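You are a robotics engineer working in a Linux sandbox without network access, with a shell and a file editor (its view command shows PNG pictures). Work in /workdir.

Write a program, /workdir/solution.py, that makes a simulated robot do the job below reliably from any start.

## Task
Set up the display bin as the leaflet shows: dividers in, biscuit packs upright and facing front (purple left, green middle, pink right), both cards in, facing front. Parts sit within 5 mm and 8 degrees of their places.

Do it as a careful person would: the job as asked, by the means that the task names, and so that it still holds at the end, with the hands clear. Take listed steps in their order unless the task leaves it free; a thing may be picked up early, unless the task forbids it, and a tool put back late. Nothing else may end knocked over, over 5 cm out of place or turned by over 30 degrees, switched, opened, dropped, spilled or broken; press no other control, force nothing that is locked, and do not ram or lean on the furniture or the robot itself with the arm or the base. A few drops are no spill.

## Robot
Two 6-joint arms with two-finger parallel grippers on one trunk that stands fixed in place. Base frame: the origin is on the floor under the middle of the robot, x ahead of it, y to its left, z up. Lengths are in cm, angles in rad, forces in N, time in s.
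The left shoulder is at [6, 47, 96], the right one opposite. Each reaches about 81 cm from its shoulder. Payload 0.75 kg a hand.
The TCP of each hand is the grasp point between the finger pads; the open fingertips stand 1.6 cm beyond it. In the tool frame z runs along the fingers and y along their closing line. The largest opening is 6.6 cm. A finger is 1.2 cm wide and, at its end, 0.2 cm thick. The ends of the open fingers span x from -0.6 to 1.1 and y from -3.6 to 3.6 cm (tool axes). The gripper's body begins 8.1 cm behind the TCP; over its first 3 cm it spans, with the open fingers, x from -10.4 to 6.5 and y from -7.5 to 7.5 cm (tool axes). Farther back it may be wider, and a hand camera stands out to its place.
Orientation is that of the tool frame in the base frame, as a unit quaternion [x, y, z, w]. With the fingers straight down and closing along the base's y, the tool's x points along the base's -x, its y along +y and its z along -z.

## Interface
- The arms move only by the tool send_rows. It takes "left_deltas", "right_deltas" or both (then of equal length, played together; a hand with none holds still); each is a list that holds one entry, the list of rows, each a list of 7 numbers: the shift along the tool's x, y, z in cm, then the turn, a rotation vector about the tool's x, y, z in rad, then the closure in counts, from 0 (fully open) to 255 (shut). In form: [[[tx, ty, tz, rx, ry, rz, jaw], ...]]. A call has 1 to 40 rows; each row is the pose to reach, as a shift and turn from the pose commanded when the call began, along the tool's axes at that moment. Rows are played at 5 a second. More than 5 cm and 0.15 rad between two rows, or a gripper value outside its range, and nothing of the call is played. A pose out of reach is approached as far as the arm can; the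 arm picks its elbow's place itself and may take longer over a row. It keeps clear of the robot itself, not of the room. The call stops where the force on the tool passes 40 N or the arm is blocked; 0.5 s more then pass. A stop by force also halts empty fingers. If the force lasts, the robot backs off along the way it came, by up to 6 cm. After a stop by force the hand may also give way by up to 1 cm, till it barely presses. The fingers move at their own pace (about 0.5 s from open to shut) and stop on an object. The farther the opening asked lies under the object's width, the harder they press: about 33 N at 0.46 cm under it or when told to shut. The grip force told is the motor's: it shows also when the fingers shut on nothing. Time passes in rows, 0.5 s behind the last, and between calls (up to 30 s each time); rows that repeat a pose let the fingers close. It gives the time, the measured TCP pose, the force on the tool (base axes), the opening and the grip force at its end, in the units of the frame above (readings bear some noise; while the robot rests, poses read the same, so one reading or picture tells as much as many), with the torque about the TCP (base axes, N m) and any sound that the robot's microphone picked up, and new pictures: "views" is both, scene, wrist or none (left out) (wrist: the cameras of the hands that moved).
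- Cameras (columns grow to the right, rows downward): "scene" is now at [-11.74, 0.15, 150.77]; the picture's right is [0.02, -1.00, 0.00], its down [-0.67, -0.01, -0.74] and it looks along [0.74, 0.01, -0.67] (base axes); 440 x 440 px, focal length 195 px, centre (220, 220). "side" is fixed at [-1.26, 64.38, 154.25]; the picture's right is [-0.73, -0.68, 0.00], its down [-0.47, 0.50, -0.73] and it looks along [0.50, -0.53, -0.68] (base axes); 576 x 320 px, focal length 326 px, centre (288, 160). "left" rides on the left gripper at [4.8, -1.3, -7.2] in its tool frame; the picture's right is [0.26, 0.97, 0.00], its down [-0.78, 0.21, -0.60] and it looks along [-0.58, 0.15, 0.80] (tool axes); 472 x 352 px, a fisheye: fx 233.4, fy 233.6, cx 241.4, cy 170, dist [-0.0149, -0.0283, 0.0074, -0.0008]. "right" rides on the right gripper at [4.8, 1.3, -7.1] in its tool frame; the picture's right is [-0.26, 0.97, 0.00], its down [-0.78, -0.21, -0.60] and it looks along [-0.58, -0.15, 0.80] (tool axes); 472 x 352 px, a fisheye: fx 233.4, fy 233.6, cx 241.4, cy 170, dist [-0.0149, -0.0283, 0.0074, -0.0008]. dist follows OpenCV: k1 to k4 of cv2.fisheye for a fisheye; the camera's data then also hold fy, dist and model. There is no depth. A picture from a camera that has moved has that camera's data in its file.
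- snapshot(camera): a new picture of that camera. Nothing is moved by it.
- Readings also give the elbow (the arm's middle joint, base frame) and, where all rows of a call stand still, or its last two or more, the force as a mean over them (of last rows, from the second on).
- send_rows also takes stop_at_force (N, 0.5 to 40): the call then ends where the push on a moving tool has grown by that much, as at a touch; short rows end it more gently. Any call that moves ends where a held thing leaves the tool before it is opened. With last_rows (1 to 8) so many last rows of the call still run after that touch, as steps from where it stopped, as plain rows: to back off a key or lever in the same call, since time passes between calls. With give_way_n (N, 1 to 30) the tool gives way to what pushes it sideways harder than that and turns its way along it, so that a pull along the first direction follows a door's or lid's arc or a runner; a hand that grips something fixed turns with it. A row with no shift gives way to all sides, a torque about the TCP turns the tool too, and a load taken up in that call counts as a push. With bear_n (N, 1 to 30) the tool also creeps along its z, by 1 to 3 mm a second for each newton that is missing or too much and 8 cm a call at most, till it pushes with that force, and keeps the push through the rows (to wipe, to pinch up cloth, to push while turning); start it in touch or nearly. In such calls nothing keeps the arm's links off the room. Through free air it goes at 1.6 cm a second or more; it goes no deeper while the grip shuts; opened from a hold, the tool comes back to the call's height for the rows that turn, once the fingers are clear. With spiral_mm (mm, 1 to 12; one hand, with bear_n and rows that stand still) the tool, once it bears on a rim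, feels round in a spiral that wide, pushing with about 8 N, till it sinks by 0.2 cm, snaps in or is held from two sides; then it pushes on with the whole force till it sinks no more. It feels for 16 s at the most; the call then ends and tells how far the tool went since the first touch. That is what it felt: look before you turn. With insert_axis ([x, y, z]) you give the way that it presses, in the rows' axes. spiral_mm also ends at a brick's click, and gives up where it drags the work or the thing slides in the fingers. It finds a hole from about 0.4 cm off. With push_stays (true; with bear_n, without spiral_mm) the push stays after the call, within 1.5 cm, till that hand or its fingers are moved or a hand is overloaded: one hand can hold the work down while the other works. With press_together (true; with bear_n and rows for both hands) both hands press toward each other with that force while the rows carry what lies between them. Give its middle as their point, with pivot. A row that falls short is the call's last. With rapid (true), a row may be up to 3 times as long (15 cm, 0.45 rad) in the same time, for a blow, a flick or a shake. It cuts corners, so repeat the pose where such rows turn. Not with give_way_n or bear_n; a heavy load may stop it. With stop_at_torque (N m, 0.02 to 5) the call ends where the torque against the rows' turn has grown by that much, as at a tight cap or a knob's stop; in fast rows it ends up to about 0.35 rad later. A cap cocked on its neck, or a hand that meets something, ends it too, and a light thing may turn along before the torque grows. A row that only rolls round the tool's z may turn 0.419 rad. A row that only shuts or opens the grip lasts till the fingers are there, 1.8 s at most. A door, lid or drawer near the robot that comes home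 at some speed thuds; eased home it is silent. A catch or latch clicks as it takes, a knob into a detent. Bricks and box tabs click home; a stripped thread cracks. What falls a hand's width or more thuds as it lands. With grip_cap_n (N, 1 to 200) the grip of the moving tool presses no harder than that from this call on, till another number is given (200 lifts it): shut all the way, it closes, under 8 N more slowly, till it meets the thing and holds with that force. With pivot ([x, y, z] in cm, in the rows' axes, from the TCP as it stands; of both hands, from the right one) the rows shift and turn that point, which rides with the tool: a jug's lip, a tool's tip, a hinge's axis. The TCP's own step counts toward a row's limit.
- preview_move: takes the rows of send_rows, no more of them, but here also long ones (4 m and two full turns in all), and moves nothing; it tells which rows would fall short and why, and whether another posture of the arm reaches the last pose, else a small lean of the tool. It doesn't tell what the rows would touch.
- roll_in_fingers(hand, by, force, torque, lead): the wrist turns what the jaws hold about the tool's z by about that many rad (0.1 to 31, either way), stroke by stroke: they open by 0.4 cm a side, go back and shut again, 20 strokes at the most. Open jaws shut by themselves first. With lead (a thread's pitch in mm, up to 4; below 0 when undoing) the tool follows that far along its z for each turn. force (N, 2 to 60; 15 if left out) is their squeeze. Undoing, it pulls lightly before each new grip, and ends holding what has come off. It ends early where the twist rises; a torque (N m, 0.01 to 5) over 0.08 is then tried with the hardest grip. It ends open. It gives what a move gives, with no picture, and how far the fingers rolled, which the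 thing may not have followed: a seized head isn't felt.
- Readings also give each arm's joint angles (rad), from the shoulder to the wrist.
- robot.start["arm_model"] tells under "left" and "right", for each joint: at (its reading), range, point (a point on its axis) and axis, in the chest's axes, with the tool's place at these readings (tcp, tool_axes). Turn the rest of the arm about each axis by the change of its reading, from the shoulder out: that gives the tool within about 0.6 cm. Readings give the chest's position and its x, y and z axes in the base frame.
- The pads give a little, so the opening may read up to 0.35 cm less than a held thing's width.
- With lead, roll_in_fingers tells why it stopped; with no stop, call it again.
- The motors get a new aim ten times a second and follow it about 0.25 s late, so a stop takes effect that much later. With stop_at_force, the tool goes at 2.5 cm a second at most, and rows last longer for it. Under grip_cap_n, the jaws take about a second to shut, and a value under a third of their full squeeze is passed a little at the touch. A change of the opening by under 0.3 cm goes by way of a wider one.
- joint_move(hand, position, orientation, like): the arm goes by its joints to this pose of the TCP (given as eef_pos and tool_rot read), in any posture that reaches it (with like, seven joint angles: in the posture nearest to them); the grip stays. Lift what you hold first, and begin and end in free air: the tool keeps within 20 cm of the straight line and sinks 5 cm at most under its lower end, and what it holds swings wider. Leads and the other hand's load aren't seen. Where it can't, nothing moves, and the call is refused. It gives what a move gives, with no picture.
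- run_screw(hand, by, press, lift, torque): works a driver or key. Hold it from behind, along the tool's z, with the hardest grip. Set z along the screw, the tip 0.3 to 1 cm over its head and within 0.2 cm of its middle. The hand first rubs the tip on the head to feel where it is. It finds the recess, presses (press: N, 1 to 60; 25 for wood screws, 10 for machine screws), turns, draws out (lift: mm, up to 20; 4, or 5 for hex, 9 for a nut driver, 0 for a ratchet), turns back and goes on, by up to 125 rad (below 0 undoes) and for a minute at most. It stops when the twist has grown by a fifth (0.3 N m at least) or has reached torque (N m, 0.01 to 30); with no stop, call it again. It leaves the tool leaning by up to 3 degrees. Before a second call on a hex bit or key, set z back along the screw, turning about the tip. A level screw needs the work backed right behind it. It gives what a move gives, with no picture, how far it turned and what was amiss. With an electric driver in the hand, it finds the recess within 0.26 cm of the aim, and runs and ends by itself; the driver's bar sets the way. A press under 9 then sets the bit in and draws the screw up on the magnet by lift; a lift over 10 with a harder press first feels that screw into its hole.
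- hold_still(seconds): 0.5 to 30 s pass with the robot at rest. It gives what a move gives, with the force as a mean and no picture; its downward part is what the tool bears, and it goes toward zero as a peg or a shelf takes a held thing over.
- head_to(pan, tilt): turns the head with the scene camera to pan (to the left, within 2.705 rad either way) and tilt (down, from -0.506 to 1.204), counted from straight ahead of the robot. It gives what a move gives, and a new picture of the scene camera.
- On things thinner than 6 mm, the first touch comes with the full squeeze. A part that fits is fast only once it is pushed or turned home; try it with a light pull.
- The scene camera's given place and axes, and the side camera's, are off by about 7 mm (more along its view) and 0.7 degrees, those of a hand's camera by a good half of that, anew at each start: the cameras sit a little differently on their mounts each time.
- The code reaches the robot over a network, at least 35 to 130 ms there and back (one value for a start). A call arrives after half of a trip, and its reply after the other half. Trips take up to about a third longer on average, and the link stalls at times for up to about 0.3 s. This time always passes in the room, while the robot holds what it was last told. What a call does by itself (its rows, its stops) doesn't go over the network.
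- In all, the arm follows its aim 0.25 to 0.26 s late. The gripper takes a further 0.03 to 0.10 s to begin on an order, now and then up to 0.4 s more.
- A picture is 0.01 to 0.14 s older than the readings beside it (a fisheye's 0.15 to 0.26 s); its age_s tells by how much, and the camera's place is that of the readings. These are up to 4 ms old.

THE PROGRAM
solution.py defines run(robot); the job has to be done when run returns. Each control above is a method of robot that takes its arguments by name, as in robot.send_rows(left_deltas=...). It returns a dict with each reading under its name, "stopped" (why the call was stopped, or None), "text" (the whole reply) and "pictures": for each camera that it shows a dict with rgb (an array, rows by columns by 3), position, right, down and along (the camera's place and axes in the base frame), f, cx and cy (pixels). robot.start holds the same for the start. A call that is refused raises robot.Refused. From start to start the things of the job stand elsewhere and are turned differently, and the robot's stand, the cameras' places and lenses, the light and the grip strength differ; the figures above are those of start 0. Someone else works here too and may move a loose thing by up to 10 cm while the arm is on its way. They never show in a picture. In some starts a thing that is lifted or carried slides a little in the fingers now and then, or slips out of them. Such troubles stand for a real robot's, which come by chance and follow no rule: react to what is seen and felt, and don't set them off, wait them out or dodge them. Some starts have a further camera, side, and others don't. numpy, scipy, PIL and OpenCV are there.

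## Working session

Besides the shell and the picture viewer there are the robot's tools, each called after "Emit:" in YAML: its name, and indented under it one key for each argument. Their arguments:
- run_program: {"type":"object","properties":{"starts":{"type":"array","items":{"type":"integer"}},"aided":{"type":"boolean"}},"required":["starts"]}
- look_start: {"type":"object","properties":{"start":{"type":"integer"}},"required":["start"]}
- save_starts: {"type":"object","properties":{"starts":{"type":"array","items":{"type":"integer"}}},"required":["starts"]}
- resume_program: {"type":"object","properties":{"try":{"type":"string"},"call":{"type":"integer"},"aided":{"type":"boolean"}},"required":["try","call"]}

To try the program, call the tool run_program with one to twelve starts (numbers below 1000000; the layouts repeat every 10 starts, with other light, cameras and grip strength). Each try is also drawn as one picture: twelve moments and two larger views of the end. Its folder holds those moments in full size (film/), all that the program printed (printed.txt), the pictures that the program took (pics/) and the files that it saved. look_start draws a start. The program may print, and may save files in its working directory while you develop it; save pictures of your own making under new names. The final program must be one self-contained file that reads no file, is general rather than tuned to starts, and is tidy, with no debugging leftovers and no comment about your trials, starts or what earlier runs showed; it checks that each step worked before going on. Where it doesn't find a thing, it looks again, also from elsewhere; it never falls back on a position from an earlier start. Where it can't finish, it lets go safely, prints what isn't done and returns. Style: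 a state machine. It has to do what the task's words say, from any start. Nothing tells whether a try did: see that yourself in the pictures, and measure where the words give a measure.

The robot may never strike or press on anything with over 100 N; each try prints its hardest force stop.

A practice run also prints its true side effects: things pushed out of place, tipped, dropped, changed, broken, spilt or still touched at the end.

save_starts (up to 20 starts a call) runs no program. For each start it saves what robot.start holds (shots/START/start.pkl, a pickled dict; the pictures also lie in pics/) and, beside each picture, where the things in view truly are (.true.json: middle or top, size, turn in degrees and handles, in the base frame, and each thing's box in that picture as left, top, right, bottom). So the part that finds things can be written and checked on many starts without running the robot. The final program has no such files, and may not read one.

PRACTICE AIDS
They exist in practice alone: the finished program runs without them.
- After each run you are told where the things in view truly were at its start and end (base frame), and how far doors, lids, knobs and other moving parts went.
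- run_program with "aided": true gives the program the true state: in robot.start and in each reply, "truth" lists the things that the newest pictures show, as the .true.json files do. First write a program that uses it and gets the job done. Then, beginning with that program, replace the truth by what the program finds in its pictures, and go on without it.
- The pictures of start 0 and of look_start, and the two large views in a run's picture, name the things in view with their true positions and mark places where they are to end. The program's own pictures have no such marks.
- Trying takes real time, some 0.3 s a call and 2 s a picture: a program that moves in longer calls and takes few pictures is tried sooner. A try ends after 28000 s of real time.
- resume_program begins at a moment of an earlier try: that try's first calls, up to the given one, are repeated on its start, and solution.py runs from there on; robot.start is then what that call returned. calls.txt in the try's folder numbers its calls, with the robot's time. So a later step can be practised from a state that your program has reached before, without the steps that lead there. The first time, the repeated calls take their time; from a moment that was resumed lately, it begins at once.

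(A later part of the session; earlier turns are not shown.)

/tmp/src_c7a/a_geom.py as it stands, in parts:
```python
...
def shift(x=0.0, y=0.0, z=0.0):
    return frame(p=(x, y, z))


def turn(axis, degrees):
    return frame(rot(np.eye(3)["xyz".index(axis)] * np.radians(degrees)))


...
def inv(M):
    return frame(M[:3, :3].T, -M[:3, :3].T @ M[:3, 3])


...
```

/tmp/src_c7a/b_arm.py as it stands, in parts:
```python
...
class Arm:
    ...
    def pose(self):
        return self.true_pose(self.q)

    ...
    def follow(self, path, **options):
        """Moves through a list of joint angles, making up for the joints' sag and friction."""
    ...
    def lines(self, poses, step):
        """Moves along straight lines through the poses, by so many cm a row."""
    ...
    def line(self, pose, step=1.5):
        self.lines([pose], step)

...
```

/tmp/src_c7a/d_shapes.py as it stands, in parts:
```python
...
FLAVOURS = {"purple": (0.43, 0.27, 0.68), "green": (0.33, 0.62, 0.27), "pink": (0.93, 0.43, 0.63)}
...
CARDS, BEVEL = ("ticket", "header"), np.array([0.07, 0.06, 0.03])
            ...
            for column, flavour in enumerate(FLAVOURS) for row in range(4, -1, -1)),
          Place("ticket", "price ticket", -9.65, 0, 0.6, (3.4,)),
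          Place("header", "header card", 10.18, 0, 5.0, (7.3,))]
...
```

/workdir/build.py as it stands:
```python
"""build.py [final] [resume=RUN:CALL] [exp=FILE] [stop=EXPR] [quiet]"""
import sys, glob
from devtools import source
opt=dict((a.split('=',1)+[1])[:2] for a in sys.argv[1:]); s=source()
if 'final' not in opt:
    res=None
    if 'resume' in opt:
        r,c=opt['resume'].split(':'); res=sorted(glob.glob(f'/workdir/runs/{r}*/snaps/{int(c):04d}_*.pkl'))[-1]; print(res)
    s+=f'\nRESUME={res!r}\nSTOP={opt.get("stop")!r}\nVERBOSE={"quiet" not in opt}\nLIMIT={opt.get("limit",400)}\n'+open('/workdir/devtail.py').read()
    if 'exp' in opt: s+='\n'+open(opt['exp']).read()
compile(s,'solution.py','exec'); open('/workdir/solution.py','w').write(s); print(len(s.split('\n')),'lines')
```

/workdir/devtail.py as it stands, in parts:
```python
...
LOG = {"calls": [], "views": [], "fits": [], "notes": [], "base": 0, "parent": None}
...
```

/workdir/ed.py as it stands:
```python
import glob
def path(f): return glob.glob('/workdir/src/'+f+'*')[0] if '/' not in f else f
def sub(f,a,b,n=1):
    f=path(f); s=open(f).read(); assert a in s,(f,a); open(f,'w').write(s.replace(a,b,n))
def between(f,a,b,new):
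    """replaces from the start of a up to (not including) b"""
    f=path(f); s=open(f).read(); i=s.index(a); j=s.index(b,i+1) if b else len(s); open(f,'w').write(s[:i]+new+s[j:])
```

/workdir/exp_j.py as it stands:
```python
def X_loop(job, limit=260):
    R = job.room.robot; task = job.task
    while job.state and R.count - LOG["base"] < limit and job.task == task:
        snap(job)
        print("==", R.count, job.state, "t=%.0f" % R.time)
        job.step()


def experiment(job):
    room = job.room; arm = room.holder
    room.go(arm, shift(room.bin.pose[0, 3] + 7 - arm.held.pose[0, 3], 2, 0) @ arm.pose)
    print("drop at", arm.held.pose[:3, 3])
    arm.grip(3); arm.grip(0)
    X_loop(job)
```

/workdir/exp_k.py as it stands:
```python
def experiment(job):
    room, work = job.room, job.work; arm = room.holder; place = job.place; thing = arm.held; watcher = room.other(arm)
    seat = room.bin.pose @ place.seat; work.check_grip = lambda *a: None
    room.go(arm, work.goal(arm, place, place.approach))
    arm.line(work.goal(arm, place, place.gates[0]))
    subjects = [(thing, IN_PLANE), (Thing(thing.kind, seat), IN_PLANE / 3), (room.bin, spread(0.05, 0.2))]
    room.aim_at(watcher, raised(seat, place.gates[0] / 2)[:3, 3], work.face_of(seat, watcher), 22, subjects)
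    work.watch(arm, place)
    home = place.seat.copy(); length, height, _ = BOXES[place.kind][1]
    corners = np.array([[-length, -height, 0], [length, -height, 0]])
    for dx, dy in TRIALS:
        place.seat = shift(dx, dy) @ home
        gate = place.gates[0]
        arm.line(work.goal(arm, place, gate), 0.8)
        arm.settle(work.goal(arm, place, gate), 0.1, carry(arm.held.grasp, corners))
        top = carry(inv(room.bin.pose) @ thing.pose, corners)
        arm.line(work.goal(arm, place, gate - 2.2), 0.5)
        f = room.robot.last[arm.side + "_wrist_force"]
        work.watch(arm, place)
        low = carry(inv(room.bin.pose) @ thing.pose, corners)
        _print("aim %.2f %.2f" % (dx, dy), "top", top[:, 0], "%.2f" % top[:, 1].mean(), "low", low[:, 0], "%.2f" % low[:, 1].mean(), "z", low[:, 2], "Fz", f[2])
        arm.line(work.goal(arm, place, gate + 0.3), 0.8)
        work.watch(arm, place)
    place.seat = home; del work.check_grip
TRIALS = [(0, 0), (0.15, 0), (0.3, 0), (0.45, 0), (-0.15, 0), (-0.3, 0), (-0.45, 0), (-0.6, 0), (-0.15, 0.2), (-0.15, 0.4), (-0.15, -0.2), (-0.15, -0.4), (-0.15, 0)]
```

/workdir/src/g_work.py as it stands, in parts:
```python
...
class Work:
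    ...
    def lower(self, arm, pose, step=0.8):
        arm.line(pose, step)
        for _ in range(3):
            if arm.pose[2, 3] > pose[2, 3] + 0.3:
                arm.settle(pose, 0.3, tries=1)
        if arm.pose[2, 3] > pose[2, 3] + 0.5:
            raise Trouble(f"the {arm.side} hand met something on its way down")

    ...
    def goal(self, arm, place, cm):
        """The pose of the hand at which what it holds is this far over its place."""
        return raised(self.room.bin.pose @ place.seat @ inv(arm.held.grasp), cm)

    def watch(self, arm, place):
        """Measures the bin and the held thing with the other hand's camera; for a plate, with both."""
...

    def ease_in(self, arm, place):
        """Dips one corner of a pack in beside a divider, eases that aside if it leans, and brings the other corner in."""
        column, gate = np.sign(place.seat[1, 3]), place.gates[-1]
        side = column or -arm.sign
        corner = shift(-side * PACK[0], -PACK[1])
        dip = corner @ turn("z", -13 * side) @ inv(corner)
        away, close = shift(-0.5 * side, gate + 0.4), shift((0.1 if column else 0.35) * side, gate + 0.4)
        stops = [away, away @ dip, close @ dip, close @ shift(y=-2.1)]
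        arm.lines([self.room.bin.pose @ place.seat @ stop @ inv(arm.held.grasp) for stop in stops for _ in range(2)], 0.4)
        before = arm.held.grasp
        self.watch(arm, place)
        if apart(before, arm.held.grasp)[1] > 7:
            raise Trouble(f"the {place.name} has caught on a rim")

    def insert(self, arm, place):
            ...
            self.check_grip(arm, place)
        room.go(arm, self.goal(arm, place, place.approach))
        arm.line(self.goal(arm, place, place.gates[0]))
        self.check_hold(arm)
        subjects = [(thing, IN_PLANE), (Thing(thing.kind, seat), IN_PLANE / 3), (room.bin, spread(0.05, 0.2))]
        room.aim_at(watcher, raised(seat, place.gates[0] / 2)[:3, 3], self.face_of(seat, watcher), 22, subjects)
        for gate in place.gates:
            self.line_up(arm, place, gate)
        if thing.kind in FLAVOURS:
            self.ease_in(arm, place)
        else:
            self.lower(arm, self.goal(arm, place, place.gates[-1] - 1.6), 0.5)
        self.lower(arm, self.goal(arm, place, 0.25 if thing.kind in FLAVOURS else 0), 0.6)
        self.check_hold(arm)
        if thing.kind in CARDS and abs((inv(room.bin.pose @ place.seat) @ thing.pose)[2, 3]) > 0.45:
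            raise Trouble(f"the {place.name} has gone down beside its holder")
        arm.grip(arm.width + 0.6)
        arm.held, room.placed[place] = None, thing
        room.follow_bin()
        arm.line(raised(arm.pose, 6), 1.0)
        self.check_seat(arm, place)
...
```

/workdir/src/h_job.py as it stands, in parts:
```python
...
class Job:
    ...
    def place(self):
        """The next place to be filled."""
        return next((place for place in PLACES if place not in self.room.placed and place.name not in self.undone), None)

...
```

```bash
cd /workdir && grep -h "met something\|caught on\|come to rest\|did not sit\|beside" runs/0{26,27,37}_start*/trace.txt | sed 's/pack [0-9]/pack/' | sort | uniq -c | sort -rn; cat > e1.py <<'E'
from ed import *
between('g','    def ease_in(self, arm, place):','        before = arm.held.grasp','''    def ease_in(self, arm, place):
        """Dips one corner of a part in, brings it up to the side of its place, and lets the other corner follow.

        A divider that leans into a pack's way is eased aside by that.
        """
        column, gate = np.sign(place.seat[1, 3]), place.gates[-1]
        side = column or -arm.sign
        degrees, start, off, on, depth = (7, -0.7, 0.3, 0.2, 1.4) if place.kind in CARDS else (13, 0.4, 0.5, 0.1 if column else 0.35, 2.1)
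        corner = shift(*arm.held.half * [-side, -1, 0])
        dip = corner @ turn("z", -degrees * side) @ inv(corner)
        away, close = shift(-off * side, gate + start), shift(on * side, gate + start)
        stops = [away, away @ dip, close @ dip, close @ shift(y=-depth)]
        arm.lines([self.room.bin.pose @ place.seat @ stop @ inv(arm.held.grasp) for stop in stops for _ in range(2)], 0.4)
''')
sub('g','''        if thing.kind in FLAVOURS:
            self.ease_in(arm, place)
        else:
            self.lower(arm, self.goal(arm, place, place.gates[-1] - 1.6), 0.5)
''','''        if thing.kind in ("divider", "header"):
            self.lower(arm, self.goal(arm, place, place.gates[-1] - 1.6), 0.5)
        else:
            self.ease_in(arm, place)
''')
E
python e1.py; python - <<'E'
s=open('/workdir/exp_k.py').read()
s=s.replace('''        arm.line(work.goal(arm, place, gate - 2.2), 0.5)
        f = room.robot.last[arm.side + "_wrist_force"]
        work.watch(arm, place)
''','''        work.ease_in(arm, place)
        f = [c[3][arm.side + "_wrist_force"] for c in LOG["calls"] if c[1] == "send_rows"][-1]
''').replace('"Fz", f[2])','"F", f, room.bin.pose[:2, 3])').replace('place.seat = shift(dx, dy) @ home','place.seat = shift(dx, dy) @ home; Y[0] = dy')
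s=s[:s.index('TRIALS = ')]+'''TRIALS = [(0, 0), (0, -0.2), (0, -0.35), (0, 0.2), (0, 0.35), (0.15, -0.2), (-0.15, -0.2), (-0.15, 0.2), (0, 0)]
Y = [0]
_sign = np.sign
'''
open('/workdir/exp_k.py','w').write(s)
E
sed -i 's/column, gate = np.sign(place.seat\[1, 3\]), place.gates\[-1\]/column, gate = round(place.seat[1, 3] \/ (2 * SLOT)), place.gates[-1]/' src/g_work.py; python build.py resume=042_start35:1180 exp=exp_k.py quiet
```

```text
     18 purple pack, push_pack: the left hand met something on its way down
     13 pink pack, push_pack: the left hand met something on its way down
      9 left divider, pull_rack: the right hand met something on its way down
      2 price ticket, insert: the right hand met something on its way down
      1 price ticket, insert: the price ticket did not sit in its place
      1 pink pack, insert: the right hand met something on its way down
      1 left divider, shift_pack: the right hand met something on its way down
      1 header card, take_plate: the right hand met something on its way down
/workdir/runs/042_start35/snaps/1180_insert.pkl
2869 lines
```

Emit:
resume_program:
  try: "042_start35"
  call: 1180

```text
start 35: the program ran to its end; ended at 2454 s after 145 calls; force stops 0; side effects: w bin ticket is still touched; picture: runs/045_start35/film.png
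truly, at the start (base frame, cm): bin divider middle [65.7, -36.3, 77.6], turned -98.0 degrees; bin divider middle [68.7, -36.7, 77.6], turned -98.0 degrees; price ticket middle [62.6, -35.9, 77.0], turned -98.0 degrees; header card middle [71.7, -37.1, 78.2], turned -98.0 degrees; blueberry biscuit pack middle [66.0, -53.1, 75.0], turned 118.0 degrees; blueberry biscuit pack middle [35.5, 9.8, 75.0], turned -62.0 degrees; blueberry biscuit pack middle [63.5, 28.0, 75.0], turned -92.0 degrees; blueberry biscuit pack middle [32.7, -31.2, 75.0], turned -129.0 degrees; blueberry biscuit pack middle [45.7, 15.6, 75.0], turned -75.0 degrees; matcha biscuit pack middle [51.7, -36.8, 75.0], turned -76.0 degrees; matcha biscuit pack middle [55.5, 21.0, 75.0], turned -94.0 degrees; matcha biscuit pack middle [53.3, -53.9, 75.0], turned -56.0 degrees; matcha biscuit pack middle [52.4, 34.7, 75.0], turned -81.0 degrees; matcha biscuit pack middle [64.6, 41.6, 75.0], turned -96.0 degrees; strawberry biscuit pack middle [43.3, 28.7, 75.0], turned -92.0 degrees; strawberry biscuit pack middle [45.6, -25.3, 75.0], turned -90.0 degrees
truly, at the end (base frame, cm): bin divider middle [41.3, -0.4, 77.5], turned -176.0 degrees; bin divider middle [41.9, -8.9, 77.5], turned -176.0 degrees; price ticket middle [31.8, -5.5, 80.5], turned -87.0 degrees; header card middle [67.1, -36.9, 78.2], turned -97.0 degrees; blueberry biscuit pack middle [44.0, 4.1, 77.3], turned -86.0 degrees; blueberry biscuit pack middle [34.4, 3.4, 77.3], turned -86.0 degrees; blueberry biscuit pack middle [47.2, 4.3, 77.3], turned -86.0 degrees; blueberry biscuit pack middle [40.8, 3.9, 77.3], turned -86.0 degrees; blueberry biscuit pack middle [37.6, 3.5, 77.3], turned -86.0 degrees; matcha biscuit pack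 middle [38.2, -4.8, 77.3], turned -86.0 degrees; matcha biscuit pack middle [47.8, -4.4, 77.3], turned -86.0 degrees; matcha biscuit pack middle [41.4, -4.6, 77.3], turned -86.0 degrees; matcha biscuit pack middle [44.6, -4.6, 77.3], turned -86.0 degrees; matcha biscuit pack middle [35.0, -5.1, 77.3], turned -86.0 degrees; strawberry biscuit pack middle [48.4, -12.8, 77.3], turned -86.0 degrees; strawberry biscuit pack middle [42.1, -13.4, 77.3], turned -86.0 degrees
aim 0.00 0.00 top [-9.66 -9.73] -0.04 low [-9.79 -9.81] 0.04 z [1.85 1.94] F [-3.2, 5.5, 1.4] [41.2  -4.03]
aim 0.00 -0.20 top [-9.71 -9.75] -0.18 low [-9.79 -9.8 ] -0.16 z [1.85 1.87] F [-2.9, 5.8, 0.3] [41.2  -4.02]
aim 0.00 -0.35 top [-9.72 -9.71] -0.38 low [-9.73 -9.69] -0.24 z [2.49 2.62] F [-6.2, 13.9, 10.1] [41.21 -4.02]
aim 0.00 0.20 top [-9.64 -9.61] 0.16 low [-9.81 -9.88] 0.02 z [2.1  2.12] F [-1.7, 2.9, 1.3] [41.22 -4.02]
aim 0.00 0.35 top [-9.58 -9.62] 0.04 low [-9.83 -9.89] 0.10 z [1.93 2.04] F [-2.5, 4.9, 0.9] [41.22 -4.02]
aim 0.15 -0.20 top [-9.51 -9.54] -0.20 low [-9.5  -9.46] -0.37 z [2.92 2.95] F [-5.9, 10.9, 10.2] [41.22 -4.02]
aim -0.15 -0.20 top [-9.82 -9.82] -0.18 low [-9.85 -9.88] -0.08 z [1.82 1.87] F [-2.8, 5.5, 0.3] [41.22 -4.02]
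aim -0.15 0.20 top [-9.83 -9.87] 0.16 low [-9.89 -9.91] 0.10 z [2.07 2.13] F [-1.4, 2.9, 0.8] [41.22 -4.02]
aim 0.00 0.00 top [-9.75 -9.8 ] -0.04 low [-9.85 -9.88] 0.09 z [1.78 1.83] F [-3.4, 5.1, 1.1] [41.22 -4.02]
calls 1325 pictures 38 robot time 2453.9 real 182 cpu 32
```

```bash
cd /workdir && sed -i 's/(7, -0.7, 0.3, 0.2, 1.4)/(7, -0.7, 0.3, 0.4, 1.4)/' src/g_work.py && sed -i 's/^TRIALS = .*/TRIALS = [(0, 0), (0, -0.2), (0, -0.35), (0, 0.2), (0, 0.35), (0.15, -0.2), (0.15, 0), (0.15, 0.2), (-0.15, -0.2), (0, 0)]/' exp_k.py && python build.py resume=042_start35:1180 exp=exp_k.py quiet
```

```text
/workdir/runs/042_start35/snaps/1180_insert.pkl
2869 lines
```

Emit:
resume_program:
  try: "042_start35"
  call: 1180

```text
start 35: the program ran to its end; ended at 2472 s after 159 calls; force stops 0; side effects: w bin ticket is still touched; picture: runs/046_start35/film.png
truly, at the start (base frame, cm): bin divider middle [65.7, -36.3, 77.6], turned -98.0 degrees; bin divider middle [68.7, -36.7, 77.6], turned -98.0 degrees; price ticket middle [62.6, -35.9, 77.0], turned -98.0 degrees; header card middle [71.7, -37.1, 78.2], turned -98.0 degrees; blueberry biscuit pack middle [66.0, -53.1, 75.0], turned 118.0 degrees; blueberry biscuit pack middle [35.5, 9.8, 75.0], turned -62.0 degrees; blueberry biscuit pack middle [63.5, 28.0, 75.0], turned -92.0 degrees; blueberry biscuit pack middle [32.7, -31.2, 75.0], turned -129.0 degrees; blueberry biscuit pack middle [45.7, 15.6, 75.0], turned -75.0 degrees; matcha biscuit pack middle [51.7, -36.8, 75.0], turned -76.0 degrees; matcha biscuit pack middle [55.5, 21.0, 75.0], turned -94.0 degrees; matcha biscuit pack middle [53.3, -53.9, 75.0], turned -56.0 degrees; matcha biscuit pack middle [52.4, 34.7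, 75.0], turned -81.0 degrees; matcha biscuit pack middle [64.6, 41.6, 75.0], turned -96.0 degrees; strawberry biscuit pack middle [43.3, 28.7, 75.0], turned -92.0 degrees; strawberry biscuit pack middle [45.6, -25.3, 75.0], turned -90.0 degrees
truly, at the end (base frame, cm): bin divider middle [41.3, -0.3, 77.5], turned -176.0 degrees; bin divider middle [41.8, -8.8, 77.5], turned -176.0 degrees; price ticket middle [31.8, -5.4, 80.6], turned -87.0 degrees; header card middle [67.1, -36.9, 78.2], turned -97.0 degrees; blueberry biscuit pack middle [44.0, 4.2, 77.3], turned -86.0 degrees; blueberry biscuit pack middle [34.4, 3.5, 77.3], turned -86.0 degrees; blueberry biscuit pack middle [47.2, 4.4, 77.3], turned -86.0 degrees; blueberry biscuit pack middle [40.8, 4.0, 77.3], turned -86.0 degrees; blueberry biscuit pack middle [37.6, 3.6, 77.3], turned -86.0 degrees; matcha biscuit pack middle [38.2, -4.7, 77.3], turned -86.0 degrees; matcha biscuit pack middle [47.8, -4.4, 77.3], turned -86.0 degrees; matcha biscuit pack middle [41.4, -4.5, 77.3], turned -86.0 degrees; matcha biscuit pack middle [44.6, -4.5, 77.3], turned -86.0 degrees; matcha biscuit pack middle [35.0, -5.0, 77.3], turned -86.0 degrees; strawberry biscuit pack middle [48.3, -12.7, 77.3], turned -86.0 degrees; strawberry biscuit pack middle [42.0, -13.3, 77.3], turned -86.0 degrees
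aim 0.00 0.00 top [-9.87 -9.92] 0.09 low [-9.79 -9.83] 0.02 z [2.09 2.18] F [-2.5, 2.5, 1.5] [41.2  -4.03]
aim 0.00 -0.20 top [-9.74 -9.73] -0.17 low [-9.78 -9.83] 0.01 z [1.85 1.9 ] F [-2.5, 4.4, 0.4] [41.21 -4.02]
aim 0.00 -0.35 top [-9.59 -9.63] -0.45 low [-9.79 -9.84] -0.07 z [1.99 2.02] F [-2.8, 4.7, 0.6] [41.21 -4.02]
aim 0.00 0.20 top [-9.9  -9.97] 0.58 low [-9.82 -9.88] 0.06 z [2.25 2.39] F [-1.9, 2.2, 1.2] [41.21 -4.02]
aim 0.00 0.35 top [-9.66 -9.69] 0.41 low [-9.93 -9.97] 0.27 z [2.13 2.28] F [-2.5, 1.9, 0.8] [41.22 -4.02]
aim 0.15 -0.20 top [-9.5  -9.48] -0.35 low [-9.51 -9.54] -0.21 z [2.88 2.92] F [-4.3, 8.5, 9.3] [41.21 -4.02]
aim 0.15 0.00 top [-9.47 -9.44] 0.03 low [-9.54 -9.54] -0.06 z [2.93 2.89] F [-3.5, 6.7, 8.2] [41.21 -4.03]
aim 0.15 0.20 top [-9.52 -9.49] 0.22 low [-9.85 -9.91] 0.25 z [2.15 2.14] F [-2.3, 1.2, 0.5] [41.2  -4.03]
aim -0.15 -0.20 top [-9.83 -9.84] -0.20 low [-9.92 -9.94] 0.10 z [1.87 1.93] F [-2.6, 3.9, 0.6] [41.2  -4.03]
aim 0.00 0.00 top [-9.74 -9.74] -0.02 low [-9.88 -9.95] 0.24 z [2.07 2.09] F [-2.6, 3.4, 0.5] [41.2  -4.04]
calls 1339 pictures 42 robot time 2472.0 real 201 cpu 36
```

```bash
cd /workdir && sed -i 's/Place("ticket", "price ticket", -9.65/Place("ticket", "price ticket", -9.75/' src/d_shapes.py
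grep -n "take_plate\|insert" runs/037_start32/trace.txt | tail -4; sed -i 's/shift(room.bin.pose\[0, 3\] + 7 - arm.held.pose\[0, 3\], 2, 0)/shift(room.bin.pose[0, 3] + 5 - arm.held.pose[0, 3], 0, 0)/' exp_j.py
```

```text
318:== 945 take_plate t=1671
323:== 956 insert t=1690
329:== 977 take_plate t=1735
333:== 987 insert t=1752
```

```bash
cd /workdir && python build.py resume=037_start32:987 exp=exp_j.py
```

```text
/workdir/runs/037_start32/snaps/0987_insert.pkl
2857 lines
```

Emit:
resume_program:
  try: "037_start32"
  call: 987

```text
start 32: the program ran to its end; ended at 2141 s after 165 calls; force stops 0; side effects: none; picture: runs/047_start32/film.png
truly, at the start (base frame, cm): bin divider middle [74.1, -34.7, 77.6], turned -62.0 degrees; bin divider middle [76.8, -33.3, 77.6], turned -62.0 degrees; price ticket middle [71.3, -36.2, 77.0], turned -62.0 degrees; header card middle [79.5, -31.9, 78.2], turned -62.0 degrees; blueberry biscuit pack middle [55.3, -44.6, 75.0], turned -111.0 degrees; blueberry biscuit pack middle [37.5, 21.7, 75.0], turned -108.0 degrees; blueberry biscuit pack middle [70.6, 33.8, 75.0], turned -66.0 degrees; blueberry biscuit pack middle [44.4, -31.9, 75.0], turned -126.0 degrees; blueberry biscuit pack middle [54.1, 21.6, 75.0], turned -116.0 degrees; matcha biscuit pack middle [54.1, -32.3, 75.0], turned -86.0 degrees; matcha biscuit pack middle [53.1, 32.3, 75.0], turned -8.0 degrees; matcha biscuit pack middle [45.4, -47.0, 75.0], turned -69.0 degrees; matcha biscuit pack middle [53.4, 48.6, 75.0], turned -85.0 degrees; matcha biscuit pack middle [62.5, 49.3, 75.0], turned -83.0 degrees; strawberry biscuit pack middle [43.9, 31.8, 75.0], turned -84.0 degrees; strawberry biscuit pack middle [45.7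, -20.1, 75.0], turned -98.0 degrees
truly, at the end (base frame, cm): bin divider middle [41.9, 4.6, 77.5], turned -176.0 degrees; bin divider middle [42.4, -3.9, 77.5], turned -176.0 degrees; price ticket middle [32.3, -0.3, 77.1], turned -87.0 degrees; header card middle [52.3, 1.0, 82.7], turned -87.0 degrees; blueberry biscuit pack middle [47.8, 9.4, 77.3], turned -86.0 degrees; blueberry biscuit pack middle [41.4, 8.8, 77.3], turned -86.0 degrees; blueberry biscuit pack middle [35.1, 8.4, 77.3], turned -86.0 degrees; blueberry biscuit pack middle [38.3, 8.7, 77.3], turned -86.0 degrees; blueberry biscuit pack middle [44.6, 9.2, 77.3], turned -86.0 degrees; matcha biscuit pack middle [35.6, 0.2, 77.3], turned -86.0 degrees; matcha biscuit pack middle [42.0, 0.2, 77.3], turned -86.0 degrees; matcha biscuit pack middle [38.8, 0.2, 77.3], turned -86.0 degrees; matcha biscuit pack middle [48.4, 0.8, 77.3], turned -86.0 degrees; matcha biscuit pack middle [45.2, 0.4, 77.3], turned -86.0 degrees; strawberry biscuit pack middle [49.0, -7.8, 77.3], turned -86.0 degrees; strawberry biscuit pack middle [39.4, -8.3, 77.3], turned -86.0 degrees
drop at [ 47.16 -31.26  87.18]
header card, insert: the right hand has lost its hold, the fingers stand at 0.00 cm
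  stray 0.99/180 [ 41.21 -33.2   74.25] 117 [-0. -0.  1.] [0.03 0.02 0.04 0.01 0.01 0.01]
  alike [ 0.07 -0.16  0.    0.  ]
  alike [ 0.    0.   -0.23 -0.1 ]
  spare -3.18 right 126
  brink 1.00/100 [ 58.   -60.49  74.11] -0.49520370058924157
  spare -3.18 right 126
push from [ 41.21 -33.2 ] -63 expect [ 43.03 -39.43] -84
  stray 1.00/179 [ 42.76 -39.11  74.31] 101 [0. 0. 1.] [0.03 0.02 0.04 0.01 0.01 0.  ]
  alike [ 0.06 -0.09  0.    0.  ]
  alike [ 0.    0.   -0.14  0.09]
  spare -3.09 right 28
push from [ 42.78 -39.11] -79 expect [ 42.89 -45.6 ] -99
  stray 1.00/180 [ 43.   -45.14  74.27] -95 [-0. -0. -1.] [0.03 0.03 0.05 0.01 0.01 0.  ]
  alike [0.01 0.05 0.   0.  ]
  alike [ 0.    0.    0.18 -0.12]
  spare -3.11 right 4
push from [ 43.   -45.14] 85 expect [ 43.9  -51.83] 70
  stray 1.00/180 [ 43.9  -51.39  74.28] 75 [-0. -0. -1.] [0.03 0.03 0.05 0.01 0.01 0.  ]
  alike [0.03 0.07 0.   0.  ]
  alike [ 0.    0.   -0.12  0.08]
  spare -2.52 right 222
push from [ 43.91 -51.39] -105 expect [ 43.37 -57.86] -125
  stray 1.00/176 [ 43.03 -56.88  74.3 ] -117 [ 0. -0. -1.] [0.03 0.02 0.05 0.01 0.01 0.  ]
  alike [ 0.06 -0.07  0.    0.  ]
  alike [ 0.    0.    0.11 -0.22]
  spare 0.83 right 5
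  grasp 0.99/83 [ 0.1  0.8 -0.8  0.2  0.1 -0.1] 0.19
  alike [ 0.    0.   -0.1   0.04]
  grasp 1.00/78 [ 0.1 -0.4  0.7 -0.2  0.1 -0.1] 0.19
  alike [0.  0.7 0.  0. ]
header card, insert: the header card is the other way round
  grasp 0.79/82 [-0.2 -0.2 -0.6  0.   0.1  0.6] 0.19
  grasp 1.00/78 [-0.5  1.   0.7 -0.1 -0.2 -0.6] 0.19
  display 0.77/253 [-0.8 -0.6  0.9 -0.1 -0.   0.6]
  grasp 1.00/82 [ 1.1 -0.2  0.7 -0.   0.2 -0.3] 0.19
  off [ 1.61 -0.85  2.31  1.61 -0.64  1.59]
  grasp 1.00/82 [-0.2  0.   0.8 -0.1  0.1 -0.1] 0.19
  off [-2.08  1.27  0.83 -2.08  0.35 -0.06]
  display 0.75/252 [-0.6 -0.   0.9 -0.1 -0.   0.7]
  grasp 0.99/82 [-0.5  0.4  0.4  0.   0.1 -0.1] 0.19
  off [ 0.08 -0.17 -0.06  0.08  0.25  0.45]
placed header card 0.73/89 [ 0.3  1.2  0.5  0.3  0.9 -0.4]
  table 74.11 offsets [array([-0.2,  0.6, -0.4, -1.6, -2.1, -2. ]), array([-0.6,  0.1, -0.6,  0.2,  1.9, -3. ])]
   bin [42.26 -0.13] 2.9
   rack [ 54.38 -33.39] 23.1
   0 packs: 
calls 1152 pictures 26 robot time 2140.5 real 284 cpu 53
```

```bash
cd /workdir && python build.py quiet limit=2200 && rm -rf /tmp/src_048 && cp -r src /tmp/src_048 && df -h /workdir | tail -1 && du -sh runs
```

```text
2842 lines
/dev/vda        252G  7.5G   74G  10% /
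5.6G	runs
```

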